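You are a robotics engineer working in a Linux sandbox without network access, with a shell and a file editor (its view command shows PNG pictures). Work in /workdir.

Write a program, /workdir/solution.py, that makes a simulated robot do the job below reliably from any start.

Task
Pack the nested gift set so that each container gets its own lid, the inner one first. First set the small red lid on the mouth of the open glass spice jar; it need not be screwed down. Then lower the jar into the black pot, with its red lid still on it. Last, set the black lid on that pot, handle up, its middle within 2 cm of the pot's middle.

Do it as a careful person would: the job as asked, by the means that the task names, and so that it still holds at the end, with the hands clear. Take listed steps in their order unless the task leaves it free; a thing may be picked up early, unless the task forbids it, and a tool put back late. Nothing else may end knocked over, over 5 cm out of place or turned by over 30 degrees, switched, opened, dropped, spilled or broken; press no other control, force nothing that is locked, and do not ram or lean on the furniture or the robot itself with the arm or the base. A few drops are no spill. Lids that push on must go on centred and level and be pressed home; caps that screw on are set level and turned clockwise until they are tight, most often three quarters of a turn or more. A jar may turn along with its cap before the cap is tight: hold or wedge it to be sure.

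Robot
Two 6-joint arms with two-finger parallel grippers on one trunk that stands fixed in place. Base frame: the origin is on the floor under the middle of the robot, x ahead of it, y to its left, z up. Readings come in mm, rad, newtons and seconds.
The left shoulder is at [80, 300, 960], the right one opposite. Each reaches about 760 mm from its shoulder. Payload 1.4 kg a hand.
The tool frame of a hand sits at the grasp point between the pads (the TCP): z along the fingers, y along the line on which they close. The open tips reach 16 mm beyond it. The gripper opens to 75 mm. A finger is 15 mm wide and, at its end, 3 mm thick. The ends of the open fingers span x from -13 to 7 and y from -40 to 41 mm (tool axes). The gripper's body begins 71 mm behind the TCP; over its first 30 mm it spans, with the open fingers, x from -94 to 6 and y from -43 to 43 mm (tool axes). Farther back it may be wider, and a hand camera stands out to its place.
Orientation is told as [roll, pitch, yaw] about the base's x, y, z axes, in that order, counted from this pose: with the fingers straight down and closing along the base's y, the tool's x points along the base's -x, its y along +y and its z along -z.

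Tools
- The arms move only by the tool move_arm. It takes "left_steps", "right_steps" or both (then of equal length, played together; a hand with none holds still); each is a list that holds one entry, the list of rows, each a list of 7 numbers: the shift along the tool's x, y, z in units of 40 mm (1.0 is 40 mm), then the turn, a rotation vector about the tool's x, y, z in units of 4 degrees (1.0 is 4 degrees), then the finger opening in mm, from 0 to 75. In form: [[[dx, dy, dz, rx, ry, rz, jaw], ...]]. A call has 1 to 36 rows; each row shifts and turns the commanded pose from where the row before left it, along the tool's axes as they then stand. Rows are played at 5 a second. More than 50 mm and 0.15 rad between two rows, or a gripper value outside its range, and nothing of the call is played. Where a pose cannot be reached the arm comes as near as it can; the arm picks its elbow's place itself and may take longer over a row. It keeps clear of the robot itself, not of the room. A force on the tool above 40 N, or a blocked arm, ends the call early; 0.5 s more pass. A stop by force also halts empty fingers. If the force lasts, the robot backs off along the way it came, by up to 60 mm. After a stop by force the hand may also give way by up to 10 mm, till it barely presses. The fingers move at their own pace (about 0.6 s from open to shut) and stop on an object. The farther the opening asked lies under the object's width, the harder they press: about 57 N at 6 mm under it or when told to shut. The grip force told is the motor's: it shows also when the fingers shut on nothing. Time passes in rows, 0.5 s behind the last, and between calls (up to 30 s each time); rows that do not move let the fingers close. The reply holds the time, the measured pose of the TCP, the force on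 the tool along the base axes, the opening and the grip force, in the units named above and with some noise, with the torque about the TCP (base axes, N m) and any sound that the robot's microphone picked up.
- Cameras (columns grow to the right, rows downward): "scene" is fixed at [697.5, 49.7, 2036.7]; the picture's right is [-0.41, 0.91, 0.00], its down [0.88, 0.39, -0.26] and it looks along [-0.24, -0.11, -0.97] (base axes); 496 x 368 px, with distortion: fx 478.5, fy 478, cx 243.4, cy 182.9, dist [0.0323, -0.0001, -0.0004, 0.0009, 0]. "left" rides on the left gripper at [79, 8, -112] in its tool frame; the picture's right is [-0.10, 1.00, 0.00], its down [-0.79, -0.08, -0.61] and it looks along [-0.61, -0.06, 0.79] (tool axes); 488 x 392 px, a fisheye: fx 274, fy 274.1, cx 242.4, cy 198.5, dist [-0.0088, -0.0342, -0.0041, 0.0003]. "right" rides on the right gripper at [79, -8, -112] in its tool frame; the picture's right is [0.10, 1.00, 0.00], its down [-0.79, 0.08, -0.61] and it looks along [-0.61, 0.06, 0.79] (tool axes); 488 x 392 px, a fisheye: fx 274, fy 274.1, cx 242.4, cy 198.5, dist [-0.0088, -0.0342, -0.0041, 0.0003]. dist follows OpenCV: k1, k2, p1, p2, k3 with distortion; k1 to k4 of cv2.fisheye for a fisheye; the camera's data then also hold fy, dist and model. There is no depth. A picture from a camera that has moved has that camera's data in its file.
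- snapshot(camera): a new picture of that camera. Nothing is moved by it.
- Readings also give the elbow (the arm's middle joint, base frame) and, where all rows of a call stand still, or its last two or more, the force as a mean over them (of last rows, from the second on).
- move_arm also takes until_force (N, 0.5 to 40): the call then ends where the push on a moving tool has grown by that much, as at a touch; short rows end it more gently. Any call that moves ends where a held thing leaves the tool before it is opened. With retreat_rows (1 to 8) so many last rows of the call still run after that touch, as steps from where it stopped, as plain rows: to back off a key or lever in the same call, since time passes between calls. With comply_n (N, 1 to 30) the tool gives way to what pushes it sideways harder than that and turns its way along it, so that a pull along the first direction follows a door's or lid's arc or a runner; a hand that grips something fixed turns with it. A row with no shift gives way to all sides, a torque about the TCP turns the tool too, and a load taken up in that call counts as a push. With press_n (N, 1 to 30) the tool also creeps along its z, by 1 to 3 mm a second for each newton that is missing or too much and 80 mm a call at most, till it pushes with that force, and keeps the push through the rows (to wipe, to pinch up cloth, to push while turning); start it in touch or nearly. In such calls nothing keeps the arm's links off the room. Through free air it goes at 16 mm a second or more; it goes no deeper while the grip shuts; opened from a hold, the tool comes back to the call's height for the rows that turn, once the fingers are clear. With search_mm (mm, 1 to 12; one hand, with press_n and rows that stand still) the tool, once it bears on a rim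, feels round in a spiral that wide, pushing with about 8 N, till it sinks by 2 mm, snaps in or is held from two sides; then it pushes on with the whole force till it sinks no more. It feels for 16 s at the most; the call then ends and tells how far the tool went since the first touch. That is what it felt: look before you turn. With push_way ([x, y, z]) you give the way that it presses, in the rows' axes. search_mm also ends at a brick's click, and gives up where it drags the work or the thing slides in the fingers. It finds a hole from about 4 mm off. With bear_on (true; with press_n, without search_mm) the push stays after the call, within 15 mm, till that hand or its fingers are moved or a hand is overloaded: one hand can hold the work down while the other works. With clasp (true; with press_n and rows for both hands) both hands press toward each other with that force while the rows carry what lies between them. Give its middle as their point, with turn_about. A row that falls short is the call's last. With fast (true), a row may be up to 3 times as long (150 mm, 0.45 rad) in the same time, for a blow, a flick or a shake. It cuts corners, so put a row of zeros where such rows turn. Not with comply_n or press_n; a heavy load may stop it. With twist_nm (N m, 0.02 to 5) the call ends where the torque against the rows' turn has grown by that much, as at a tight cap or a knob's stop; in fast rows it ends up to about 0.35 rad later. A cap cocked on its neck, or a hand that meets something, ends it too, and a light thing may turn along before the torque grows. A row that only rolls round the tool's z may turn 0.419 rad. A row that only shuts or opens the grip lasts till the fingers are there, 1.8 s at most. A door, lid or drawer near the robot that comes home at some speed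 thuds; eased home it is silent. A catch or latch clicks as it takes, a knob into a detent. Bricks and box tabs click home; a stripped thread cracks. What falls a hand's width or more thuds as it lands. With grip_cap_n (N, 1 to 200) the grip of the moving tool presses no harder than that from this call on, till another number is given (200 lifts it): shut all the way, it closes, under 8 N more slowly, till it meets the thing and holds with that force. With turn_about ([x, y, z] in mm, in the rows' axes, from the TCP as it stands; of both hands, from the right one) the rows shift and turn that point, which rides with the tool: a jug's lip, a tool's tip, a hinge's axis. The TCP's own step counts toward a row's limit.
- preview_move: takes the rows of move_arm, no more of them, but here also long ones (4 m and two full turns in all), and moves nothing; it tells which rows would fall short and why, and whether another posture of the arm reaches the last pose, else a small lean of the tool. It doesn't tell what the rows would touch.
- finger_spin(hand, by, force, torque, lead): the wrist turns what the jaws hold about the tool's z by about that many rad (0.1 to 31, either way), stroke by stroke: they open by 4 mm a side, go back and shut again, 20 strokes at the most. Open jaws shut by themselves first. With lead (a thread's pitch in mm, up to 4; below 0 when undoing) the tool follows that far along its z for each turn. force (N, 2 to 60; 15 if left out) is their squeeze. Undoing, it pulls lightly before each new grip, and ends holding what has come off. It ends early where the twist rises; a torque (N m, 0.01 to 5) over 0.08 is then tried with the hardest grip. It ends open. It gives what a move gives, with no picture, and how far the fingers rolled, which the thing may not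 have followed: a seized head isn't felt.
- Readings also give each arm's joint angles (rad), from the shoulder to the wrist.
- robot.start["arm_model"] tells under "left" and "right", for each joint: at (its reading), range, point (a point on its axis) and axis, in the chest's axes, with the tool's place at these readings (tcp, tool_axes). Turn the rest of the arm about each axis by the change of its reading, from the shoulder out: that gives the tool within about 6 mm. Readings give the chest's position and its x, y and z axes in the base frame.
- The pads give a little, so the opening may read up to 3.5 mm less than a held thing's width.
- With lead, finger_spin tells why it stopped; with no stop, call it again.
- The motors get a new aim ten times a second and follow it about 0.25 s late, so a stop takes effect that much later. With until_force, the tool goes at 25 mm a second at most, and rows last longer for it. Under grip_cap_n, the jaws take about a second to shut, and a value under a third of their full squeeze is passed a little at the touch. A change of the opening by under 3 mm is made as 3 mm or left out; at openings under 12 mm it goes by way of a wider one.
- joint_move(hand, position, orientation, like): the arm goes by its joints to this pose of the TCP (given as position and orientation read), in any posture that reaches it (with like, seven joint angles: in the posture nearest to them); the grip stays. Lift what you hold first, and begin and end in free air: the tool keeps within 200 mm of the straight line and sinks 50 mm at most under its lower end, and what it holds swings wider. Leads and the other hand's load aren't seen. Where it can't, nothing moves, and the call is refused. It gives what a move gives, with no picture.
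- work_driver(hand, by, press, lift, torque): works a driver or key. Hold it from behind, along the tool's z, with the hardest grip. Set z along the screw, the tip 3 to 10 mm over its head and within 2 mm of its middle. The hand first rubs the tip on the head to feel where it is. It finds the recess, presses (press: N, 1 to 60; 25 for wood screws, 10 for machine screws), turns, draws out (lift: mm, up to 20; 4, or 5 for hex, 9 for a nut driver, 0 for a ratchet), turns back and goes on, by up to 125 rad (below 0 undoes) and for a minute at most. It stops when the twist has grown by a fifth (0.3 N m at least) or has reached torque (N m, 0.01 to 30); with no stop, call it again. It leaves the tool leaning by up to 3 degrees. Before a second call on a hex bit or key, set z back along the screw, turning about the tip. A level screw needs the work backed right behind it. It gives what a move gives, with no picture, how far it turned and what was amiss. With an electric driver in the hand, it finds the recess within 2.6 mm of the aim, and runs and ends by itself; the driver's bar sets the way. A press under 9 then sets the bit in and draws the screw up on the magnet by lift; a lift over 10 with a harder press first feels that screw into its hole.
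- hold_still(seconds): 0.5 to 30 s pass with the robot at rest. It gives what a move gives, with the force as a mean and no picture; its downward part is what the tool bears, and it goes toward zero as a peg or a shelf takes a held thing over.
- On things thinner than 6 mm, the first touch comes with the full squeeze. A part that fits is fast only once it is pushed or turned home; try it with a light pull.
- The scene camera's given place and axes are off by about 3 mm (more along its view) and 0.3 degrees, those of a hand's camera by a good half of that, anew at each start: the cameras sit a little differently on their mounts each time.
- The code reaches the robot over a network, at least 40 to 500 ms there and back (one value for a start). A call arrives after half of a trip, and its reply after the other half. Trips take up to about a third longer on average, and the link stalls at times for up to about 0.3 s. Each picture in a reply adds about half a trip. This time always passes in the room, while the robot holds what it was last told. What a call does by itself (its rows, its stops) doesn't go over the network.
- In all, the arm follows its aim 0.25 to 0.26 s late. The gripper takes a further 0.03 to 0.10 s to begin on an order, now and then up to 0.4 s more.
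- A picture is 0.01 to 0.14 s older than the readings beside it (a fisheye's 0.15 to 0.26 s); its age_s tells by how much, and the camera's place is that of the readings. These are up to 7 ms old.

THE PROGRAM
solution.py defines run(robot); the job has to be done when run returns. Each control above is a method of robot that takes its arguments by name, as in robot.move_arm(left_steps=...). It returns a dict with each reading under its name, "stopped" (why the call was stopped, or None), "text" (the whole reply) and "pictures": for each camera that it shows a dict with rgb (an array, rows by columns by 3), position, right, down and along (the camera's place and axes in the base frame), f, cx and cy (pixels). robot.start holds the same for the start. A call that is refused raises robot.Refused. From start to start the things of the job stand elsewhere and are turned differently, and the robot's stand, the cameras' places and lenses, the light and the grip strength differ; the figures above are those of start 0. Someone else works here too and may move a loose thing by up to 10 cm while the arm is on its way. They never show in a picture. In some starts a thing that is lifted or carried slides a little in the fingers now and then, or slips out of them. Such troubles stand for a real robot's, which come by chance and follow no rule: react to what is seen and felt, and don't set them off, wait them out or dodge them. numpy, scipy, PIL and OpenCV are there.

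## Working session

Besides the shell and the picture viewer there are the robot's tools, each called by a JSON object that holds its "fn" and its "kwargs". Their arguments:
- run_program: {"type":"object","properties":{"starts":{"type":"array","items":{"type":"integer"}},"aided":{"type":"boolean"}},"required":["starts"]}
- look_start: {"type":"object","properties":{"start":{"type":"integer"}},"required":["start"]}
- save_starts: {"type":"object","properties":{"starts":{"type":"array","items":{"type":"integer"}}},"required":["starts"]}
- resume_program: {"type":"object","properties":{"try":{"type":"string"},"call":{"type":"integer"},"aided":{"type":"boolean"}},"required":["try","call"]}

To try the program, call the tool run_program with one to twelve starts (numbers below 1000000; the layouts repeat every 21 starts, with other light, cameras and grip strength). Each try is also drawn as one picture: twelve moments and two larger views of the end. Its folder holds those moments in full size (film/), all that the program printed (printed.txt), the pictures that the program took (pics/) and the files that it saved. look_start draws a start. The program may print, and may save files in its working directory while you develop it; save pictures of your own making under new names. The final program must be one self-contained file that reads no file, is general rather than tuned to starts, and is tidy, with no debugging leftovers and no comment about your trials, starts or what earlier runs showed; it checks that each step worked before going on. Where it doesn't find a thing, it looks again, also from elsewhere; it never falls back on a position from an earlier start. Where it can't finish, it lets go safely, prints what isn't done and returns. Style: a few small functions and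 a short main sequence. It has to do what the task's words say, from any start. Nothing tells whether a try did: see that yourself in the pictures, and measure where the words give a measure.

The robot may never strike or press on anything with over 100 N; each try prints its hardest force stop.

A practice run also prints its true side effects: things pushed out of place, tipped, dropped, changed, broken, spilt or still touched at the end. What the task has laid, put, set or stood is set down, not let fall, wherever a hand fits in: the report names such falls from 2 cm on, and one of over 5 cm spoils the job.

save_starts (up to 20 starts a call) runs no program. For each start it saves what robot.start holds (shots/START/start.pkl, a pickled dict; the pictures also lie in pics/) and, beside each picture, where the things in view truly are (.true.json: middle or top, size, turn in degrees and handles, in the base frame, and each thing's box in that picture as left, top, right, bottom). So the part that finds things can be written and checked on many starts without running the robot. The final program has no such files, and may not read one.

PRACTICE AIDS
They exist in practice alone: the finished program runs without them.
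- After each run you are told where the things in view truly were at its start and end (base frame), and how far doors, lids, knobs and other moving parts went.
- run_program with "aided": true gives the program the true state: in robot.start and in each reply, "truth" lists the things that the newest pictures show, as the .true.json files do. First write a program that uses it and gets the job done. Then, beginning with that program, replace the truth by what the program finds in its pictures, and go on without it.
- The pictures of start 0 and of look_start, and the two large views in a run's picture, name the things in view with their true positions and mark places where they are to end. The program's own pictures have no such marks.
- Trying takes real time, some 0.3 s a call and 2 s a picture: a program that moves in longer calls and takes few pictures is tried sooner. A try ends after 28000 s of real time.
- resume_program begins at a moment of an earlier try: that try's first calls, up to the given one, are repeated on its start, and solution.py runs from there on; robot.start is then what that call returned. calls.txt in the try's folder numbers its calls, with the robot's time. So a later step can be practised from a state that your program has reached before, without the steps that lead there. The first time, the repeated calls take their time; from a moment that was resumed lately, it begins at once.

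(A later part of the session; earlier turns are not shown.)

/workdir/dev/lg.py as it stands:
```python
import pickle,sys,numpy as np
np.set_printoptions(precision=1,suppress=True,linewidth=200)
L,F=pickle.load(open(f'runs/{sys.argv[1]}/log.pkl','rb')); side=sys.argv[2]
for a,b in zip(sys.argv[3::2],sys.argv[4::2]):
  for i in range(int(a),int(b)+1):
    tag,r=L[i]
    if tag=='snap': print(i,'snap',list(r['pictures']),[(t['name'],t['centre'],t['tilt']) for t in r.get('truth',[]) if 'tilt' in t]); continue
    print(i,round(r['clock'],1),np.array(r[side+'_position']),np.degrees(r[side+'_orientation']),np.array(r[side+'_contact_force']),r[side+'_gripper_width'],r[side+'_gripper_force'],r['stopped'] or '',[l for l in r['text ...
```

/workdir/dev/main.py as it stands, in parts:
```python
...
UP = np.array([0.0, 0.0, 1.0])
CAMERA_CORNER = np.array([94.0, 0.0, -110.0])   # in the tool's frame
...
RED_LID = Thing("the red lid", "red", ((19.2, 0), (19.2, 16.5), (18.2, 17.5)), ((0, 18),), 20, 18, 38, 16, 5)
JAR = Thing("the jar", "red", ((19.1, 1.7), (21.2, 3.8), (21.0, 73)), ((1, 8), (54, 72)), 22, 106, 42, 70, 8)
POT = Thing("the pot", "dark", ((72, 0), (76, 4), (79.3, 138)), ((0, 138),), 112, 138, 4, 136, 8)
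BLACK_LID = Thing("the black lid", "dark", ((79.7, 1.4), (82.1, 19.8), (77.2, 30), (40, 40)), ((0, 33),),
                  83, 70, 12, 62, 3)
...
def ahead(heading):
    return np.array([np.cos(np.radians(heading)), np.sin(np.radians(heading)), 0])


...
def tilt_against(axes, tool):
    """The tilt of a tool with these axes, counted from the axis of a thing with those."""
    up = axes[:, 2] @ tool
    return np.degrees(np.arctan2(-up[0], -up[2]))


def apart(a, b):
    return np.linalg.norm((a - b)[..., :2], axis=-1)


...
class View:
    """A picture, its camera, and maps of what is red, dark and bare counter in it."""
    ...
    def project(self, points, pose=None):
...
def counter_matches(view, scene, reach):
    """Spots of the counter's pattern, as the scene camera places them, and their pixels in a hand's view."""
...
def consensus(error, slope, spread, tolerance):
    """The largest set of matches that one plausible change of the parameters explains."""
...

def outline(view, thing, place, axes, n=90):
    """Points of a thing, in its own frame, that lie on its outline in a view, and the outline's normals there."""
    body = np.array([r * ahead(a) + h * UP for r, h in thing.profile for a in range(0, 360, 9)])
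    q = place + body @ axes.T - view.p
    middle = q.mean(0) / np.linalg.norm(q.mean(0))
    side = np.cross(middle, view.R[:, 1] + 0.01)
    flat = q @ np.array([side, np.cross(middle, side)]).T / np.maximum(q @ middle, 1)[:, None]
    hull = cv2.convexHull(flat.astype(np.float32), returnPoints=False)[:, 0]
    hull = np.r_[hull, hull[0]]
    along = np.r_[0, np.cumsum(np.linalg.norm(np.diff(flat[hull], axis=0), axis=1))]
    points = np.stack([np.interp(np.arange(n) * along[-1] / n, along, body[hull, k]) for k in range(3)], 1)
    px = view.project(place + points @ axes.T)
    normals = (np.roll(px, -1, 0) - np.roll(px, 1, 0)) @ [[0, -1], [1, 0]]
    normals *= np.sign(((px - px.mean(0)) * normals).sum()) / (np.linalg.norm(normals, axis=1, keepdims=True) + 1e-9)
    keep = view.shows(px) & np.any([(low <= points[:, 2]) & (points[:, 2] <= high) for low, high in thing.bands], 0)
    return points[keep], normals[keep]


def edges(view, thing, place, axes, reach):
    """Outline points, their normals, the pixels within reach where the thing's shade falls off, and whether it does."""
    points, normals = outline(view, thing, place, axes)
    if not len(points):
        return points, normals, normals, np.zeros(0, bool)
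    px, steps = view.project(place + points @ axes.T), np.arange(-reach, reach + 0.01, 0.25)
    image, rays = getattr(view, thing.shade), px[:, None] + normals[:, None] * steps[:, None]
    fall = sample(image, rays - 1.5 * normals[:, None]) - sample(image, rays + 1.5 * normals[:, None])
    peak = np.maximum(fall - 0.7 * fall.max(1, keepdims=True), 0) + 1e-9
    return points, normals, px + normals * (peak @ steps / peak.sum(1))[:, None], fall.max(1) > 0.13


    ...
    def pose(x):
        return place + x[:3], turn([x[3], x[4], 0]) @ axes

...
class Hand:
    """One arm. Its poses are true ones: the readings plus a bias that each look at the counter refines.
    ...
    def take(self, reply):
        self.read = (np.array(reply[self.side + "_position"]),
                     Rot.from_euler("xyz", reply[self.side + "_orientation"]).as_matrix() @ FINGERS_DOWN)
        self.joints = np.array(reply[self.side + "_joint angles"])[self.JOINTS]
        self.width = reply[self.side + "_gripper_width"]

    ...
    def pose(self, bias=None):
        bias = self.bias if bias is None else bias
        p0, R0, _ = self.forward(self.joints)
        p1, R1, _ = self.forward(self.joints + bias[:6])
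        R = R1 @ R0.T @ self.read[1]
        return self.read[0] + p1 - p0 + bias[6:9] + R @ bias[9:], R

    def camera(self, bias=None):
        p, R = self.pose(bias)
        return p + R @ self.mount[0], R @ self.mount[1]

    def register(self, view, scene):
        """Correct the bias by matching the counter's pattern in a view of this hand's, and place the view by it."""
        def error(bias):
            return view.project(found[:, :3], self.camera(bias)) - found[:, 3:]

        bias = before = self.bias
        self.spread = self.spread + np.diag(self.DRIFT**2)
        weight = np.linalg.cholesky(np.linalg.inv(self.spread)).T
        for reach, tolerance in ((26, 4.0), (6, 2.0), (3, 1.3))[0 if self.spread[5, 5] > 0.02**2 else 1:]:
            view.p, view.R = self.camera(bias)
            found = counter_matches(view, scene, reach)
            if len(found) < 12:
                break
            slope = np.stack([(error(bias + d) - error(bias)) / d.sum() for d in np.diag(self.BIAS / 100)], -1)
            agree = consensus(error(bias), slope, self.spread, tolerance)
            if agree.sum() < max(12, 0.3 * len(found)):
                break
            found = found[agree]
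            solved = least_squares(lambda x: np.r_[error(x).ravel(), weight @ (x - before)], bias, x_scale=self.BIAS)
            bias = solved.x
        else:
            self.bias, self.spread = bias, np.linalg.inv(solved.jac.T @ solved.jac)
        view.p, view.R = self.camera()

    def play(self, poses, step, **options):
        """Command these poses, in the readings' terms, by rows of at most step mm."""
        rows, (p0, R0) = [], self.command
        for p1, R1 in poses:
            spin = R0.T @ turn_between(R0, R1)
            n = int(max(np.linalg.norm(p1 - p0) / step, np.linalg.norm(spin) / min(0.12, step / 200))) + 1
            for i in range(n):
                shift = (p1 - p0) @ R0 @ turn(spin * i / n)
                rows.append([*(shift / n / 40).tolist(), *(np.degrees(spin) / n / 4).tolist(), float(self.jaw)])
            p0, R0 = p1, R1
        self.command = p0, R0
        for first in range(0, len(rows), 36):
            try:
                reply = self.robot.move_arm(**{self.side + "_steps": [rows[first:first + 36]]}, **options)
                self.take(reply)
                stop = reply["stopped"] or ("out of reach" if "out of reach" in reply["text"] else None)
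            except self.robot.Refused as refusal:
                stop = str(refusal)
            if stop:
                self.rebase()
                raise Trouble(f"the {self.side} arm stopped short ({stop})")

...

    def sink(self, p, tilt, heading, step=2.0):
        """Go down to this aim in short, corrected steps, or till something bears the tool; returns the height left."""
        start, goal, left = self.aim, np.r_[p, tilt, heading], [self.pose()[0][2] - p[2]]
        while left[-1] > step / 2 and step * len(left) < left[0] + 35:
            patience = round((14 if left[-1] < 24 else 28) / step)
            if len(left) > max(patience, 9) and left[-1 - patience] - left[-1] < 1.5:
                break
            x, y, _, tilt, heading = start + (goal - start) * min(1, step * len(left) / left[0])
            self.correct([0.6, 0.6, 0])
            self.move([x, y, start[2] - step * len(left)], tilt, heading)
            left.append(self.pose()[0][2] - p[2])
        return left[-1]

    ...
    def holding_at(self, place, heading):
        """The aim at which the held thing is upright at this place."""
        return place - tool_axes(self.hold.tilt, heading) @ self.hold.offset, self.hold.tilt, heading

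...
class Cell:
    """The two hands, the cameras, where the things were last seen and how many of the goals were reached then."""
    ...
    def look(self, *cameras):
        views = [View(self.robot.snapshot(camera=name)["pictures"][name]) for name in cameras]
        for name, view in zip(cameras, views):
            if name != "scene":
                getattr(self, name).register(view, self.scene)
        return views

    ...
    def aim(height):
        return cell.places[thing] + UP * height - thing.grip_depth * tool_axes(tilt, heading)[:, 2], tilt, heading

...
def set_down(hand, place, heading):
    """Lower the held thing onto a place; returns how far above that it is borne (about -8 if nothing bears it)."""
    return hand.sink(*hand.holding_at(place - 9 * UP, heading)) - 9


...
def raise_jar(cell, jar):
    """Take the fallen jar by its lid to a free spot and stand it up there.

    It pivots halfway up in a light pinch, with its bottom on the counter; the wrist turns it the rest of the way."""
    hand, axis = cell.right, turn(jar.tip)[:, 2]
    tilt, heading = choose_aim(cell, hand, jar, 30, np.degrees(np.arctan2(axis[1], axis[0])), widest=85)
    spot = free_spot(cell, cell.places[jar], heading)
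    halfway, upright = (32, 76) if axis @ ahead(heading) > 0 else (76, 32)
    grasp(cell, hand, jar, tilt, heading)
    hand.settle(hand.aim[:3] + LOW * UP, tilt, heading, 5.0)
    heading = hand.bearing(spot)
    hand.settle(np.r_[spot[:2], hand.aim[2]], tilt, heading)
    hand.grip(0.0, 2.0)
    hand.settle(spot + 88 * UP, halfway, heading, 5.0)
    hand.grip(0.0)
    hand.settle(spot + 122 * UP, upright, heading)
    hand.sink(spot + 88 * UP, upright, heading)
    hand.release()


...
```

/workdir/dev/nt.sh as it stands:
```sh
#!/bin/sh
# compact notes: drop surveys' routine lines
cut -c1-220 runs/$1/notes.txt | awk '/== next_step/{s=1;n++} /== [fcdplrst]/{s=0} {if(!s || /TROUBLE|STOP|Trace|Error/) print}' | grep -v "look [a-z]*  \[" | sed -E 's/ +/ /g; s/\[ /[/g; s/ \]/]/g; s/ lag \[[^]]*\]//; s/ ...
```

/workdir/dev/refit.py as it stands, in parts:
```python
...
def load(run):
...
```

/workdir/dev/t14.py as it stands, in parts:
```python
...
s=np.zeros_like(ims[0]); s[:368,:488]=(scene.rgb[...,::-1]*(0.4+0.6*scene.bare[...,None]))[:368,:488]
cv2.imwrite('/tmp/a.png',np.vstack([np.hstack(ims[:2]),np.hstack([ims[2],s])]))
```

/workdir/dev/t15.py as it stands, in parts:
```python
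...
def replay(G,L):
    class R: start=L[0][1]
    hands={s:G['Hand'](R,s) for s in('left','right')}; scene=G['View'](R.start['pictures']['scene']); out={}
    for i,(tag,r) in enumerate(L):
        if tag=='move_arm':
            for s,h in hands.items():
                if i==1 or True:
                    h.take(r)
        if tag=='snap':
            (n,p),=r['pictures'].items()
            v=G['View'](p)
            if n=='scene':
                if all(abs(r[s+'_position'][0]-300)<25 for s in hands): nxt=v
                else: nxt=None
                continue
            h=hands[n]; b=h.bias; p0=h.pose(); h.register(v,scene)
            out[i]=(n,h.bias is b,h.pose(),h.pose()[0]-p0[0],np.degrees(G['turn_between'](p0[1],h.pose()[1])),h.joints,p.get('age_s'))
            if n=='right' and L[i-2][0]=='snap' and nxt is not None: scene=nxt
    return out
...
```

```bash
cd /workdir; sed -i "s/all(abs(r\[s+'_position'\]\[0\]-300)<25 for s in hands)/all(abs(h.read[0][0]-300)<25 for h in hands.values())/" dev/t15.py; OMP_NUM_THREADS=1 python dev/t15.py 034_start206 032_start128 032_start135 032_start145 032_start147 022_start111 022_start115 022_start116 022_start126
```

```text
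034_start206 12 miss 3 0 cpu 1.9 2.8 max step 19.1
   9 right False False diff [0. 0. 0.] step [  8.9   7.6 -17. ] [ 0.9  6.6 -2.1] [ -6. -28. 133. 144. 145. -15.] 0.198
   13 right False False diff [ 0.  0. -0.] step [ 5.  -5.5 11.2] [ 0.  -0.5 -0. ] [ 10.  45.  90. 108. 155.  -5.] 0.18
   16 right True False diff [ -8.2  -1.2 -17.2] step [ -8.2  -1.2 -17.2] [-0.2  2.5  0. ] [ 11.  71.  67.  96. 155.  -4.] 0.169
   22 right False False diff [ 1.3 -0.2  0.7] step [5.7 1.1 7.9] [-0.2 -1.5  0.2] [-11. -38. 136. 140. 141. -23.] 0.2
   26 right False False diff [-0.3  0.2 -0.4] step [ 4.1 -0.5 10.5] [ 0.1 -1.1 -0.1] [ 11.  40.  99. 102. 155.  -4.] 0.182
   29 right True False diff [ -7.1   0.  -10.6] step [-5.8  0.4 -8.4] [-0.1  1.1  0. ] [ 11.  72.  64. 100. 156.  -4.] 0.185
   35 right False False diff [0.3 0.  0.5] step [ 2.   0.4 -0.8] [-0.  -0.2  0. ] [-11. -36. 133. 141. 141. -23.] 0.186
   39 right False False diff [-0.7  0.5 -0.6] step [ 6.  -1.2 13.4] [ 0.2 -1.7 -0.2] [ 11.  41. 100. 102. 156.  -4.] 0.194
   43 right True False diff [-10.9  -0.7 -14.8] step [ -9.   -0.7 -12.3] [-0.2  1.9  0. ] [ 11.  74.  63. 100. 156.  -4.] 0.188
032_start128 37 miss 3 3 cpu 6.1 7.9 max step 7.4
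032_start135 40 miss 3 3 cpu 7.1 9.3 max step 8.1
032_start145 48 miss 3 2 cpu 9.4 11.9 max step 4.7
   372 left True False diff [ 0.3 -0.7  0.1] step [ 0.4 -0.7  0.1] [ 0.  -0.1 -0.1] [-14.  17. 205. -15. 126. -16.] 0.205
032_start147 57 miss 4 5 cpu 11.0 15.0 max step 7.0
   86 right False False diff [-0.7 -1.1 -0.6] step [-1.4 -0.4  2.5] [-0.1 -0.3 -0.2] [ -4. -29. 132. 142. 149. -25.] 0.205
   423 right False False diff [0.5 1.  0.4] step [0.4 0.8 0.4] [-0.2  0.1 -0. ] [ -6. -28. 133. 141. 149. -26.] 0.2
   459 left False True diff [1.3 0.7 2.7] step [0. 0. 0.] [0. 0. 0.] [ -2.  25. 185.  -0. 128. -15.] 0.227
   468 left True True diff [0.6 0.6 2.7] step [0. 0. 0.] [0. 0. 0.] [ 56.  66.  63.  70. 158.   1.] 0.208
022_start111 48 miss 5 5 cpu 10.6 10.8 max step 4.3
022_start115 63 miss 6 5 cpu 11.3 14.4 max step 11.3
   16 right True False diff [ -2.9  -0.4 -10.9] step [ -2.9  -0.4 -11. ] [-0.2  1.1 -0.1] [ 11.  81.  62.  71. 156.   5.] 0.204
   413 right True True diff [ 0.3 -1.  -0.7] step [0. 0. 0.] [0. 0. 0.] [ 50.  58.  62.  86. 158.   6.] 0.22
022_start116 37 miss 4 4 cpu 6.8 8.5 max step 13.5
   281 left False False diff [0.7 0.8 0.3] step [ 0.1  0.3 -0.1] [ 0.  0. -0.] [ -6. -29. 134. 144. 145. -15.] 0.211
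022_start126 70 miss 5 5 cpu 11.8 15.6 max step 5.6
```

```bash
cd /workdir; cat > dev/t16.py <<'E'
import pickle,sys
exec(open('dev/main.py').read())
np.set_printoptions(precision=1,suppress=True,linewidth=200)
for run in sys.argv[1:]:
    L,_=pickle.load(open(f'runs/{run}/log.pkl','rb'))
    class R: start=L[0][1]
    hands={s:Hand(R,s) for s in('left','right')}; D=[]
    for i,(tag,r) in enumerate(L):
        if tag=='move_arm':
            for h in hands.values(): h.take(r)
            clock=r['clock']
        if tag=='snap':
            (n,p),=r['pictures'].items()
            if n!='scene':
                d=np.array(p['position'])-hands[n].camera()[0]; D.append(np.linalg.norm(d))
                if run.endswith('206') and i<45 and n=='right': print(i,d,p['age_s'],r.get('clock'),clock,[k for k in r if k not in('pictures','truth')])
    gaps=[b[1]['clock']-a[1]['clock'] for a,b in zip(L,L[1:]) if a[0]==b[0]=='move_arm']
    print(run,np.percentile(D,[50,90,100]),'min gap',round(min(gaps),2))
E
python dev/t16.py 034_start206 022_start115 022_start116 032_start128 032_start145 034_start209; python dev/lg.py 034_start206 right 10 17 | cut -c1-120;  sed -n 9,24p runs/034_start206/calls.txt
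```

```text
9 [0.5 0.1 0.8] 0.198 None 10.1 ['stopped', 'text', 'taken']
13 [ 0.5 -0.1  1.1] 0.18 None 19.2 ['stopped', 'text', 'taken']
16 [0.2 0.2 0.2] 0.169 None 23.1 ['stopped', 'text', 'taken']
22 [ 0.5 -0.1  1.1] 0.2 None 29.3 ['stopped', 'text', 'taken']
26 [ 0.7 -0.   0.6] 0.182 None 37.6 ['stopped', 'text', 'taken']
29 [ 1.2  0.4 -0.3] 0.185 None 41.5 ['stopped', 'text', 'taken']
35 [0.8 0.  1.2] 0.186 None 48.2 ['stopped', 'text', 'taken']
39 [ 0.5 -0.1 -0. ] 0.194 None 56.3 ['stopped', 'text', 'taken']
43 [0.5 0.1 1.3] 0.188 None 61.0 ['stopped', 'text', 'taken']
034_start206 [1.2 1.9 2.8] min gap 0.9
022_start115 [1.1 1.5 2.4] min gap 0.9
022_start116 [0.7 1.1 1.3] min gap 0.9
032_start128 [1.2 1.5 1.9] min gap 0.7
032_start145 [1.  1.6 2.4] min gap 0.7
034_start209 [1.  1.5 1.8] min gap 0.7
10 14.9 [ 288.4 -307.6 1187. ] [ -3.6 -43.8  12. ] [-1.2  3.8 -2.3] 75.1 0.1  
11 17.7 [ 534. -254. 1164.] [ -1.9 -47.4  10.1] [ 2.3 -0.9  1.6] 75.1 0.0  
12 19.2 [ 541.7 -252.  1097.9] [ -1.2 -40.4   9.6] [10.7 -0.6  7.1] 75.1 0.0  
13 snap ['right'] [('lid', [510.0, -170.0, 923.0], 0), ('paprika jar', [625.0, -234.0, 964.0], 0), ('black pot', [548.0,
14 21.5 [ 579.2 -243.3 1082.7] [ -1.2 -44.5   9.5] [3.4 0.7 2.3] 75.1 0.0  
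15 23.1 [ 619.2 -238.  1067.4] [ -1.4 -45.9   9.7] [-11.3  -1.3  -6.9] 75.1 0.0  
16 snap ['right'] [('lid', [510.0, -170.0, 923.0], 0), ('paprika jar', [625.0, -234.0, 964.0], 0), ('black pot', [548.0,
17 25.1 [ 617.1 -238.3 1152.1] [ -2.7 -58.2  10.6] [ 3.7 -1.1  2.9] 75.1 0.3  
9 11.1 s snapshot
10 14.9 s move_arm
11 17.7 s move_arm
12 19.2 s move_arm
13 19.4 s snapshot
14 21.5 s move_arm
15 23.1 s move_arm
16 23.3 s snapshot
17 25.1 s move_arm
18 28.3 s move_arm
19 29.3 s move_arm
20 29.5 s snapshot
21 29.9 s snapshot
22 30.3 s snapshot
23 33.7 s move_arm
24 36.3 s move_arm
```

```bash
cd /workdir; ls runs/033_start209/pics | grep png | tr '\n' ' ' | cut -c1-700; echo; sh dev/nt.sh 034_start209 | grep -A12 "== fetch" | cut -c1-150;  sh dev/nt.sh 034_start209 | grep -A8 "== pack" | cut -c1-150
```

```text
000_left.png 000_right.png 000_scene.png 008_scene.png 009_left.png 010_right.png 015_right.png 021_right.png 066_scene.png 067_left.png 068_right.png 073_right.png 076_right.png 123_scene.png 124_left.png 125_right.png 130_right.png 133_right.png 183_right.png 189_right.png 219_scene.png 220_left.png 221_right.png 225_right.png 230_right.png 245_right.png 248_right.png 254_right.png 266_right.png 289_right.png 313_right.png 339_scene.png 340_left.png 341_right.png 345_right.png 348_right.png 381_right.png 384_right.png 393_scene.png 394_left.png 395_right.png 455_scene.png 456_left.png 457_right.png 461_scene.png 462_left.png 463_right.png 467_scene.png 468_left.png 469_right.png 484_scene.

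[9] == fetch_jar
[9] aim jar [58.2 13.4] bearing 13.36 (35,) 128.00
[13] fit jar 1 [702.1 -148.2 914.] q 0.91 | err [4.1 -4.2 -0.]
[18] settle [58.2 13.4] miss [-0.7 0.3 -1.7] tilt 59.69 
[19] fit jar 1 [708.5 -148.1 914.] q 0.35 | err [10.5 -4.1 -0.]
[58] sink [58.2 13.4] miss [-1.2 -0.9 -3.5] tilt 58.20 -3.49
[59] grip right 0.00 -> 42.10
[60] fit jar 1 [705.8 -148.9 914.] q 0.57 | err [7.8 -3.9 0.]
[62] settle [57.4 13.4] miss [-2.3 -1.1 0.4] tilt 57.40 
[63] fit jar 1 [702. -149.6 928.6] lean [1.3 0.4] q 0.60 | err [7.1 -4.2 -1.4] tilt 1
[63] hold [35.8 0.2 28.9] -> [37.6 0.4 29.1] 57.40 -> 57.54 w 42.10
[66] settle [57.5 -6.] miss [-0.1 -0.7 -0.9] tilt 57.54 
[86] sink [57.5 -6.] miss [2.6 -0.4 7.3] tilt 57.54 7.32
[193] == pack_jar
[193] aim jar [33. -6.2] bearing -6.25 (33,) 108.00
[197] fit jar 1 [547.8 -353.8 914.] q 0.86 | err [3.8 -6.8 -0.]
[199] settle [33. -6.2] miss [1.6 0.8 1.5] tilt 33.00 
[200] fit jar 1 [547.3 -353.7 914.] q 0.83 | err [3.3 -6.7 -0.]
[227] sink [33. -6.2] miss [-0.6 -0.3 -1.5] tilt 33.00 -1.46
[228] grip right 0.00 -> 42.10
[229] fit jar 1 [547.8 -354. 914.] q 0.59 | err [3.8 -6. -0.]
[232] settle [33. -6.2] miss [-0.8 0.2 0.1] tilt 32.97 
```

View /workdir/runs/033_start209/film.png

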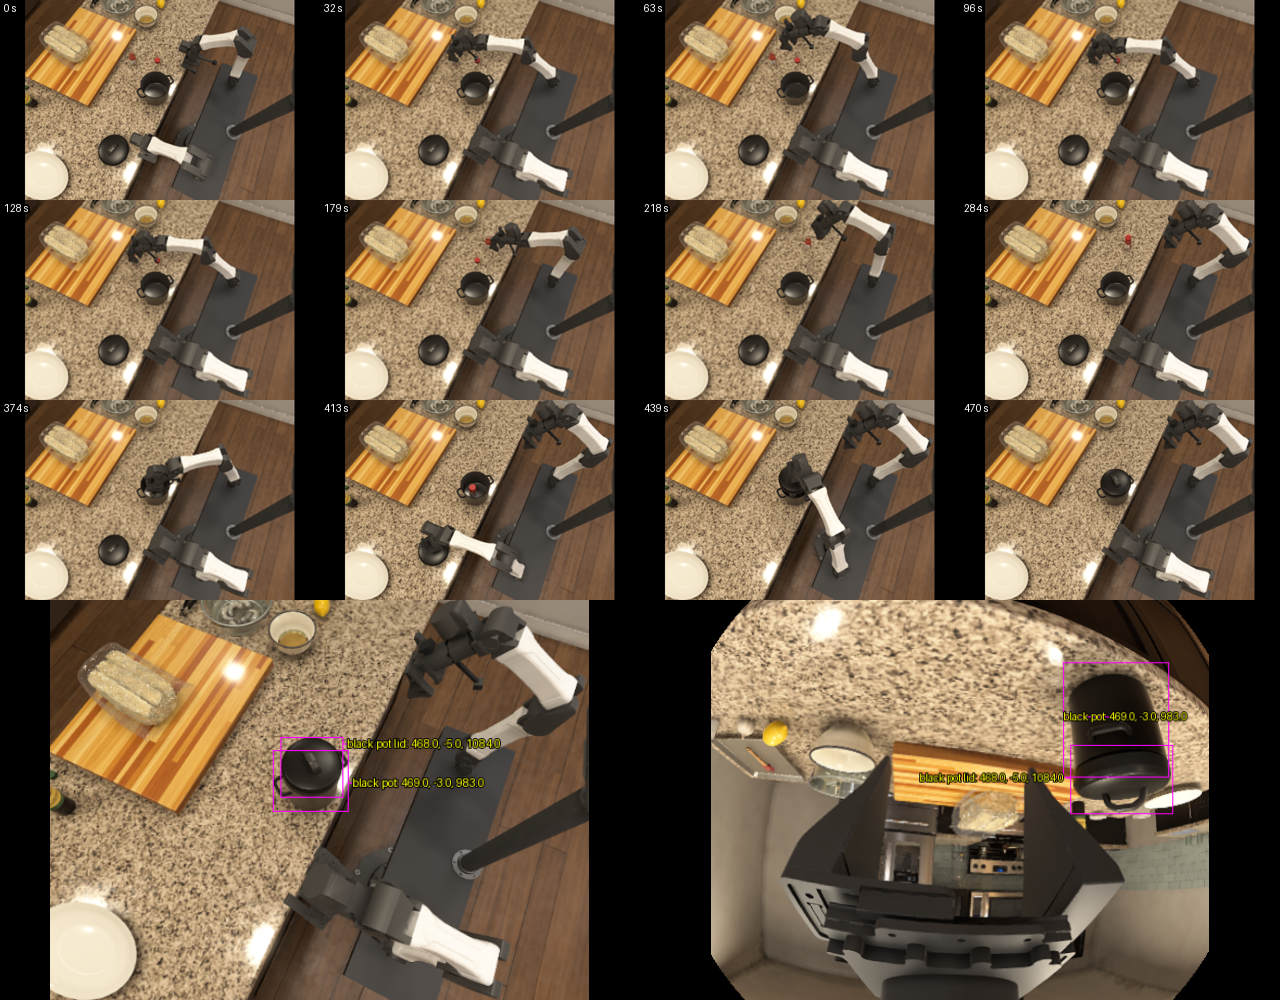

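```bash
cd /workdir; sed -n 56,68p runs/033_start209/calls.txt | tr '\n' ';'; cat > dev/x5.py <<'E'

def run(robot):
    cell = Cell(robot); hand = cell.right
    print(robot.start["text"])
    import json
    from PIL import Image
    pic = json.load(open("/workdir/runs/033_start209/pics/008_scene.json"))
    pic["rgb"] = np.array(Image.open("/workdir/runs/033_start209/pics/008_scene.png").convert("RGB"))
    cell.scene = View(pic)
    cell.look("right", "left", "scene")
    p, R = hand.pose()
    print("tcp", p, "tilt", tilt_against(np.eye(3), R), "corner", p + R @ CAMERA_CORNER)
E
cat runs/033_start209/pics/008_scene.json | head -c 600; sed -i 's/\[0 if self.spread\[5, 5\] > 0.02\*\*2 else 1:\]//' dev/main.py
```

```text
56 56.5 s move_arm;57 56.6 s snapshot;58 56.7 s snapshot;59 56.8 s snapshot;60 60.0 s move_arm;61 63.1 s move_arm;62 64.3 s move_arm;63 64.4 s snapshot;64 66.1 s move_arm;65 67.5 s move_arm;66 67.6 s snapshot;67 68.5 s move_arm;68 69.4 s move_arm;{"position": [267.3, 395.4, 1984.4], "right": [-0.9038, -0.428, 0.0], "down": [-0.3993, 0.8432, -0.3598], "along": [0.154, -0.3252, -0.933], "f": 344.4, "cx": 243.4, "cy": 182.9, "fy": 344.1, "dist": [0.0323, -0.0001, -0.0004, 0.0009, 0], "model": "radial", "age_s": 0.108}
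```

```bash
cd /workdir; sed -n 14,20p runs/033_start209/calls.txt | tr '\n' ';'; sed -n 46,56p runs/033_start209/calls.txt | tr '\n' ';'; python - <<'E'
s=open('dev/main.py').read()
old=s[s.index("        for reach, tolerance in ((26, 4.0)"):s.index("    def play(")]
new='''        for reach, tolerance in ((26, 4.0), (6, 2.0), (3, 1.3)):
            view.p, view.R = self.camera(bias)
            found, solved = counter_matches(view, scene, reach), None
            if len(found) < 12:
                continue
            slope = np.stack([(error(bias + d) - error(bias)) / d.sum() for d in np.diag(self.BIAS / 100)], -1)
            agree = consensus(error(bias), slope, self.spread, tolerance)
            if agree.sum() < max(12, 0.3 * len(found)):
                continue
            found = found[agree]
            solved = least_squares(lambda x: np.r_[error(x).ravel(), weight @ (x - before)], bias, x_scale=self.BIAS)
            bias = solved.x
        if solved:
            self.bias, self.spread = bias, np.linalg.inv(solved.jac.T @ solved.jac)
        view.p, view.R = self.camera()

'''
s=s.replace(old,new)
open('dev/main.py','w').write(s)
E
cat dev/main.py dev/x5.py dev/rec.py > solution.py
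```

```text
14 19.5 s move_arm;15 20.9 s move_arm;16 21.7 s move_arm;17 22.4 s move_arm;18 22.5 s snapshot;19 23.5 s move_arm;20 24.3 s move_arm;46 44.6 s move_arm;47 45.4 s move_arm;48 46.1 s move_arm;49 46.9 s move_arm;50 47.7 s move_arm;51 48.5 s move_arm;52 49.2 s move_arm;53 50.0 s move_arm;54 52.1 s move_arm;55 55.7 s move_arm;56 56.5 s move_arm;
```

{"fn": "resume_program", "kwargs": {"try": "033_start209", "call": 53, "aided": true}}

```text
start 209: the program ran to its end; ended at 51 s after 6 calls; force stops 0; side effects: none; picture: runs/035_start209/film.png
truly, at the start (base frame, mm): lid middle [560.0, -220.0, 923.0], turned -90.0 degrees; paprika jar middle [698.0, -144.0, 964.0], turned 128.0 degrees; black pot middle [469.0, -3.0, 983.0], turned 143.0 degrees; black pot lid middle [530.0, 395.0, 949.0], turned -106.0 degrees
truly, at the end (base frame, mm): lid middle [560.0, -220.0, 923.0], turned -90.0 degrees; paprika jar middle [698.0, -144.0, 964.0], turned 128.0 degrees; black pot middle [469.0, -3.0, 983.0], turned 143.0 degrees; black pot lid middle [530.0, 395.0, 949.0], turned -106.0 degrees; butcher block board middle [1015.0, -60.0, 933.0], turned -90.0 degrees; white enamel bowl middle [765.0, -475.0, 953.0], turned -90.0 degrees; kataifi pastry strip middle [1089.0, -79.0, 1028.0]; kataifi pastry strip middle [1092.0, -79.0, 1040.0]; kataifi pastry bundle middle [1095.0, -35.0, 988.0]; clear plastic bag middle [1099.0, -37.0, 1002.0]; kataifi pastry strip middle [1101.0, -38.0, 1031.0]; kataifi pastry strip middle [1093.0, -34.0, 1042.0]; peeled shrimp middle [987.0, -459.0, 927.0]; kataifi pastry strip middle [1101.0, 9.0, 1028.0]; kataifi pastry strip middle [1102.0, 10.0, 1040.0]; peeled shrimp middle [968.0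, -494.0, 933.0]
clock: 50.0
left_position: [299.8, 300.1, 1168.9]
left_orientation: [0.007, -0.653, -0.138]
left_contact_force: [0.6, -0.8, 1.9]
left_ft_torque: [0.0, 0.05, 0.07]
left_gripper_width: 74.9
left_gripper_force: 0.1
left_joint angles: [-0.047, -0.283, 0.0, 1.337, 1.442, 1.466, -0.147]
left_elbow: [5.8, 296.9, 1214.1]
right_position: [696.7, -148.9, 979.4]
right_orientation: [0.002, -1.049, 0.272]
right_contact_force: [-3.4, 0.5, 0.2]
right_ft_torque: [0.01, 0.0, 0.01]
right_gripper_width: 74.9
right_gripper_force: 0.1
right_joint angles: [0.223, 0.836, 0.0, 0.974, 0.283, 1.527, -0.024]
right_elbow: [271.1, -251.9, 1137.0]
right joints allow a turn about the tool's z of: [2.094, -1.92]
chest position: [-0.0, -0.0, 960.0]
chest axes: [[1.0, 0.0, 0.0], [0.0, 1.0, 0.0], [0.0, 0.0, 1.0]]
tcp [ 698.6 -150.7  975.4] tilt 58.77602097437847 corner [ 559.8 -184.2  952.1]
```

```bash
cd /workdir; python - <<'E'
s=open('dev/main.py').read()
def rep(a,b):
    global s
    assert s.count(a)==1,(a,s.count(a))
    s=s.replace(a,b)
rep('''    def sink(self, p, tilt, heading, step=2.0):
        """Go down to this aim in short, corrected steps, or till something bears the tool; returns the height left."""
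''','''    def sink(self, p, tilt, heading, step=2.0, near=6.0):
        """Go down to this aim in short, corrected steps, or till something bears the tool; returns the height left.

        The joints stick and slip, so a halt counts as a touch soon only when it comes this near to the aim."""
''')
rep("(14 if left[-1] < 24 else 28)","(14 if left[-1] < near else 28)")
rep("hand.sink(*hand.holding_at(place - 9 * UP, heading)) - 9","hand.sink(*hand.holding_at(place - 9 * UP, heading), near=24.0) - 9")
rep("hand.sink(spot + 88 * UP, upright, heading)","hand.sink(spot + 88 * UP, upright, heading, near=24.0)")
open('dev/main.py','w').write(s)
E
cat > dev/t17.py <<'E'
exec(open('dev/refit.py').read())
rows=[]
for run in sorted(glob.glob('runs/032_*')+glob.glob('runs/022_*')+['runs/034_start209']):
    L,F=pickle.load(open(run+'/log.pkl','rb'))
    for call,name,vs,place,axes,k,r,T in F:
        if 'reaches' not in k and r[2]<0.5: rows.append((name,'hold' if k else 'conf',run[5:],call,round(r[2],2),np.round(r[0]-place,1)))
for r in sorted(rows,key=lambda r:(r[0],r[1],r[4])): print(*r)
E
python dev/t17.py
```

```text
the black lid conf 032_start146 335 0.12 [-13.5  19.9   0. ]
the black lid conf 022_start125 327 0.18 [-8.1  1.3  0. ]
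the black lid conf 022_start111 347 0.19 [ 31.3 -19.2  -0. ]
the black lid conf 032_start142 333 0.21 [ -3.5 -24.3  -0. ]
the black lid conf 034_start209 312 0.22 [15.6 24.7  0. ]
the black lid conf 022_start122 403 0.31 [-8.3  7.   0. ]
the black lid hold 022_start110 344 0.43 [-2.4  0.   9.9]
the black lid hold 034_start209 366 0.45 [ 4.1 -3.9  8.3]
the jar conf 034_start209 19 0.35 [ 6.4  0.  -0. ]
the jar conf 022_start75 55 0.36 [-3.4  1.9  0. ]
the jar conf 022_start117 56 0.43 [-3.1 -0.5 -0. ]
the jar conf 032_start75 55 0.43 [-4.9  1.2 -0. ]
the jar conf 022_start116 53 0.44 [-0.6 -0.1  0. ]
the jar conf 022_start115 16 0.45 [4.7 0.7 0. ]
the jar conf 022_start117 18 0.45 [ 3.6  3.5 -0. ]
the jar conf 022_start120 18 0.45 [ 2.3 -0.7  0. ]
the jar conf 022_start108 56 0.46 [-0.2  0.4  0. ]
the jar conf 022_start111 59 0.46 [0.3 3.5 0. ]
the jar conf 022_start119 53 0.46 [ 7.9 -0.4  0. ]
the jar conf 032_start130 52 0.47 [-1.7 -0.4 -0. ]
the jar conf 022_start110 55 0.49 [0.8 0.5 0. ]
the jar conf 032_start128 57 0.49 [-1.2 -1.3  0. ]
the jar conf 032_start139 57 0.49 [3.4 3.5 0. ]
the jar hold 032_start75 58 0.36 [ 0.5 -0.1 -0.2]
the jar hold 022_start116 60 0.42 [-0.8  0.1  3.5]
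the jar hold 022_start115 138 0.46 [-1.1 -0.2  0.4]
the jar hold 032_start147 60 0.47 [-1.5 -0.4  2.7]
the jar hold 022_start108 59 0.49 [-1.8 -0.2  2.5]
the jar hold 032_start128 61 0.49 [-0.8 -0.3  2.1]
```

```bash
cd /workdir; cat > dev/t18.py <<'E'
exec(open('dev/refit.py').read())
ims=[]
for run,call in (('034_start209',19),('022_start117',18),('022_start75',55),('032_start75',58),('022_start119',53),('022_start116',60)):
    f=[f for f in load(run) if f['call']==call and f['name']=='the jar'][0]
    v=f['views'][0]; im=v.rgb[...,::-1].copy()
    pts,n,e,g=edges(v,JAR,f['r'][0],f['r'][1],2.5)
    im=cv2.resize(im,None,fx=2,fy=2)
    for p,q,ok in zip(v.project(f['r'][0]+pts@f['r'][1].T),e,g):
        cv2.circle(im,tuple(np.round(2*p).astype(int)),1,(0,255,0),-1)
        if ok: cv2.circle(im,tuple(np.round(2*q).astype(int)),1,(255,255,0),-1)
    ims.append(im[:480,310:690])
cv2.imwrite('/tmp/a.png',np.vstack([np.hstack(ims[:3]),np.hstack(ims[3:])]))
E
python dev/t18.py
```

```text
(no output)
```

View /tmp/a.png

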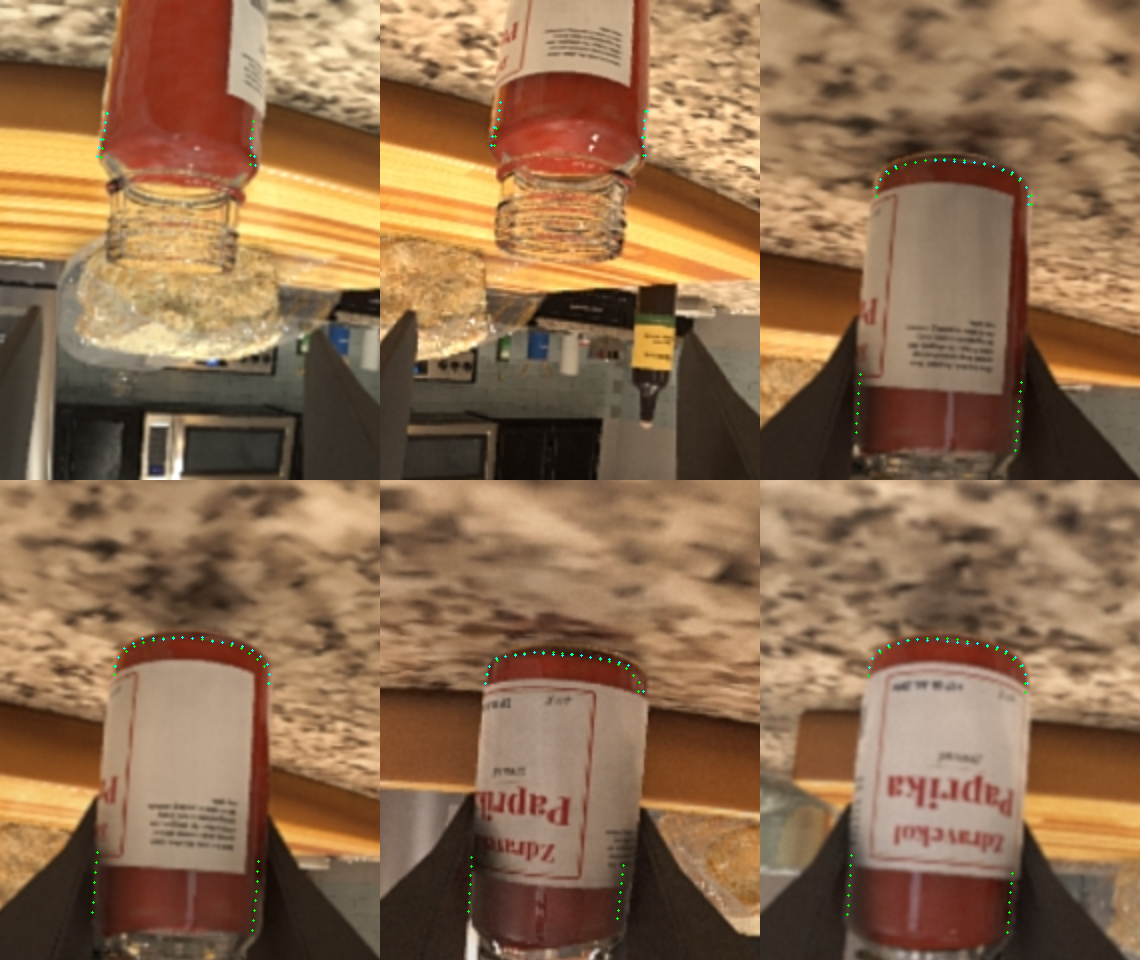

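```bash
cd /workdir; nproc; cat > dev/t19.py <<'E'
exec(open('dev/refit.py').read())
import multiprocessing as mp
src=open('dev/main.py').read()
V={}
for n,thr in ((90,.13),(150,.13),(150,.09),(150,.07)):
    G={}; exec(src.replace("axes, n=90)",f"axes, n={n})").replace("fall.max(1) > 0.13",f"fall.max(1) > {thr}"),G); V[n,thr]=G
TH={t.name:t for t in (JAR,RED_LID,POT,BLACK_LID)}
def work(run):
    out=[]; rng=np.random.default_rng(1)
    for f in load(run):
        if f['name'] not in TH or f['r'][2]<0.33 or (f['name']=='the red lid' and f['call']%3): continue
        th=TH[f['name']]; kind='find' if 'reaches' in f['k'] else 'hold' if f['k'] else 'conf'
        off=rng.uniform(30,100)*ahead(rng.uniform(0,360))
        for key,G in V.items():
            r=G['fit'](f['views'],th,f['place'],f['axes'],**f['k'])
            neg=0
            if kind=='conf':
                q=G['fit'](f['views'],th,f['place']+off,f['axes']); neg=q[2] if apart(q[0],f['place']+off)<12 else 0
            out.append((f['name'],kind,key,r[2],np.linalg.norm(r[0]-f['r'][0]),neg,run,f['call']))
    return out
runs=[r[5:] for r in sorted(glob.glob('runs/032_*')+glob.glob('runs/022_*')+['runs/034_start209'])]
with mp.Pool(4) as p: R=sum(p.map(work,runs),[])
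pickle.dump(R,open('/tmp/R.pkl','wb'))
np.set_printoptions(precision=2)
for name,kind in sorted({r[:2] for r in R}):
    for key in V:
        a=np.array([r[3:6] for r in R if r[:3]==(name,kind,key)])
        print(name,kind,key,len(a),'q',np.percentile(a[:,0],[0,5,50]),'d',np.percentile(a[:,1],[50,95,100]),'neg',np.sort(a[:,2])[-4:] if kind=='conf' else '')
E
OMP_NUM_THREADS=1 timeout 570 python dev/t19.py
```

```text
2
the black lid conf (90, 0.13) 126 q [0.65 0.74 0.86] d [0. 0. 0.] neg [0.22 0.22 0.24 0.48]
the black lid conf (150, 0.13) 126 q [0.64 0.75 0.87] d [0.12 0.45 1.79] neg [0.18 0.19 0.19 0.46]
the black lid conf (150, 0.09) 126 q [0.67 0.76 0.87] d [0.14 0.67 1.33] neg [0.25 0.26 0.31 0.48]
the black lid conf (150, 0.07) 126 q [0.69 0.76 0.87] d [0.15 0.86 2.14] neg [0.28 0.31 0.32 0.43]
the black lid find (90, 0.13) 113 q [0.33 0.58 0.99] d [0. 0. 0.] neg 
the black lid find (150, 0.13) 113 q [0.33 0.6  0.98] d [0.06 0.18 2.72] neg 
the black lid find (150, 0.09) 113 q [0.34 0.6  0.98] d [0.06 0.35 4.26] neg 
the black lid find (150, 0.07) 113 q [0.35 0.6  0.98] d [0.06 0.34 4.12] neg 
the black lid hold (90, 0.13) 53 q [0.43 0.5  0.72] d [0. 0. 0.] neg 
the black lid hold (150, 0.13) 53 q [0.42 0.46 0.73] d [0.28 2.33 4.93] neg 
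the black lid hold (150, 0.09) 53 q [0.33 0.46 0.75] d [0.48 3.66 5.91] neg 
the black lid hold (150, 0.07) 53 q [0.43 0.53 0.75] d [0.58 4.06 5.67] neg 
the jar conf (90, 0.13) 258 q [0.35 0.49 0.72] d [0. 0. 0.] neg [0.42 0.42 0.47 0.57]
the jar conf (150, 0.13) 258 q [0.37 0.52 0.75] d [0.07 0.43 2.39] neg [0.43 0.45 0.48 0.58]
the jar conf (150, 0.09) 258 q [0.43 0.58 0.79] d [0.09 0.6  2.52] neg [0.47 0.47 0.54 0.58]
the jar conf (150, 0.07) 258 q [0.48 0.59 0.81] d [0.1  0.69 2.6 ] neg [0.49 0.52 0.54 0.58]
the jar find (90, 0.13) 82 q [0.64 0.69 0.86] d [0. 0. 0.] neg 
the jar find (150, 0.13) 82 q [0.67 0.7  0.87] d [0.06 0.18 0.91] neg 
the jar find (150, 0.09) 82 q [0.71 0.74 0.93] d [0.11 0.42 2.2 ] neg 
the jar find (150, 0.07) 82 q [0.74 0.78 0.94] d [0.15 0.46 2.2 ] neg 
the jar hold (90, 0.13) 75 q [0.36 0.48 0.74] d [0. 0. 0.] neg 
the jar hold (150, 0.13) 75 q [0.44 0.48 0.75] d [ 0.54  2.77 10.94] neg 
the jar hold (150, 0.09) 75 q [0.42 0.57 0.81] d [ 0.9   3.16 10.07] neg 
the jar hold (150, 0.07) 75 q [0.46 0.58 0.83] d [ 1.05  3.76 13.86] neg 
the pot conf (90, 0.13) 57 q [0.51 0.56 0.7 ] d [0. 0. 0.] neg [0.19 0.21 0.23 0.23]
the pot conf (150, 0.13) 57 q [0.51 0.57 0.71] d [0.22 0.62 1.17] neg [0.16 0.17 0.17 0.17]
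the pot conf (150, 0.09) 57 q [0.51 0.58 0.71] d [0.26 0.6  0.72] neg [0.22 0.23 0.24 0.25]
the pot conf (150, 0.07) 57 q [0.53 0.58 0.71] d [0.27 0.71 1.06] neg [0.22 0.23 0.24 0.27]
the pot find (90, 0.13) 160 q [0.47 0.54 0.82] d [0. 0. 0.] neg 
the pot find (150, 0.13) 160 q [0.46 0.55 0.81] d [0.18 0.7  2.73] neg 
the pot find (150, 0.09) 160 q [0.47 0.56 0.82] d [0.2  0.66 2.72] neg 
the pot find (150, 0.07) 160 q [0.47 0.57 0.82] d [0.21 0.74 2.73] neg 
the red lid conf (90, 0.13) 22 q [0.96 0.98 1.  ] d [0. 0. 0.] neg [0. 0. 0. 0.]
the red lid conf (150, 0.13) 22 q [0.94 0.97 1.  ] d [0.09 0.18 0.21] neg [0. 0. 0. 0.]
the red lid conf (150, 0.09) 22 q [0.97 0.99 1.  ] d [0.09 0.18 0.21] neg [0. 0. 0. 0.]
the red lid conf (150, 0.07) 22 q [0.97 0.99 1.  ] d [0.09 0.18 0.21] neg [0.03 0.07 0.08 0.1 ]
the red lid find (90, 0.13) 62 q [0.77 0.81 1.  ] d [0. 0. 0.] neg 
the red lid find (150, 0.13) 62 q [0.77 0.81 1.  ] d [0.01 0.04 0.07] neg 
the red lid find (150, 0.09) 62 q [0.77 0.81 1.  ] d [0.01 0.05 0.59] neg 
the red lid find (150, 0.07) 62 q [0.77 0.81 1.  ] d [0.02 0.06 0.74] neg 
the red lid hold (90, 0.13) 40 q [0.88 0.89 0.97] d [0. 0. 0.] neg 
the red lid hold (150, 0.13) 40 q [0.86 0.89 0.97] d [0.07 0.17 0.19] neg 
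the red lid hold (150, 0.09) 40 q [0.86 0.9  0.98] d [0.08 0.17 0.22] neg 
the red lid hold (150, 0.07) 40 q [0.86 0.9  0.98] d [0.07 0.19 0.22] neg 
```

```bash
cd /workdir; cat > dev/t20.py <<'E'
exec(open('dev/refit.py').read())
import multiprocessing as mp
src=open('dev/main.py').read()
V={}
for n,thr in ((90,.13),(130,.13),(130,.10),(150,.09)):
    G={}; exec(src.replace("axes, n=90)",f"axes, n={n})").replace("fall.max(1) > 0.13",f"fall.max(1) > {thr}"),G); V[n,thr]=G
def work(run):
    out=[]; F=load(run)
    off=np.median([f['r'][0]-f['t'] for f in F if f['name']=='the red lid' and not f['k'] and f['r'][2]>.8],0)*[1,1,0]
    for f in F:
        if f['name'] in('the jar','the black lid') and f['k'] and 'reaches' not in f['k'] and f['r'][2]>0.3:
            th,h=(JAR,50) if f['name']=='the jar' else (BLACK_LID,35)
            for key,G in V.items():
                r=G['fit'](f['views'],th,f['place'],f['axes'],**f['k'])
                out.append((f['name'],key,np.linalg.norm(r[0]+h*r[1][:,2]-f['t']-off),r[2],run,f['call']))
    return out
runs=[r[5:] for r in sorted(glob.glob('runs/032_*')+glob.glob('runs/022_*')+['runs/034_start209'])]
with mp.Pool(2) as p: R=sum(p.map(work,runs),[])
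np.set_printoptions(precision=2)
for name in ('the jar','the black lid'):
  for key in V:
    a=[r for r in R if r[:2]==(name,key)]; e=np.array([r[2] for r in a])
    print(name,key,np.percentile(e,[50,90,100]),'q',np.percentile([r[3] for r in a],[0,5]),[(r[4][4:],r[5],round(r[2])) for r in sorted(a,key=lambda r:-r[2])[:3]])
E
OMP_NUM_THREADS=1 timeout 570 python dev/t20.py
```

```text
the jar (90, 0.13) [ 2.57  5.63 12.39] q [0.36 0.48] [('start119', 228, 12), ('start128', 240, 11), ('start122', 341, 10)]
the jar (130, 0.13) [ 2.7   5.61 10.98] q [0.37 0.47] [('start119', 228, 11), ('start122', 341, 11), ('start209', 244, 8)]
the jar (130, 0.1) [ 2.66  5.85 10.72] q [0.4  0.56] [('start122', 341, 11), ('start119', 228, 9), ('start209', 244, 8)]
the jar (150, 0.09) [ 2.79  5.85 10.65] q [0.42 0.57] [('start122', 341, 11), ('start119', 228, 11), ('start209', 244, 8)]
the black lid (90, 0.13) [ 3.21  6.57 10.86] q [0.43 0.5 ] [('start119', 319, 11), ('start108', 345, 8), ('start147', 460, 8)]
the black lid (130, 0.13) [ 3.3   6.76 10.67] q [0.44 0.45] [('start119', 319, 11), ('start147', 460, 10), ('start108', 345, 8)]
the black lid (130, 0.1) [ 3.    6.66 10.62] q [0.38 0.49] [('start119', 319, 11), ('start147', 460, 8), ('start108', 345, 8)]
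the black lid (150, 0.09) [ 3.1   6.75 10.65] q [0.33 0.46] [('start119', 319, 11), ('start147', 460, 8), ('start108', 345, 8)]
```

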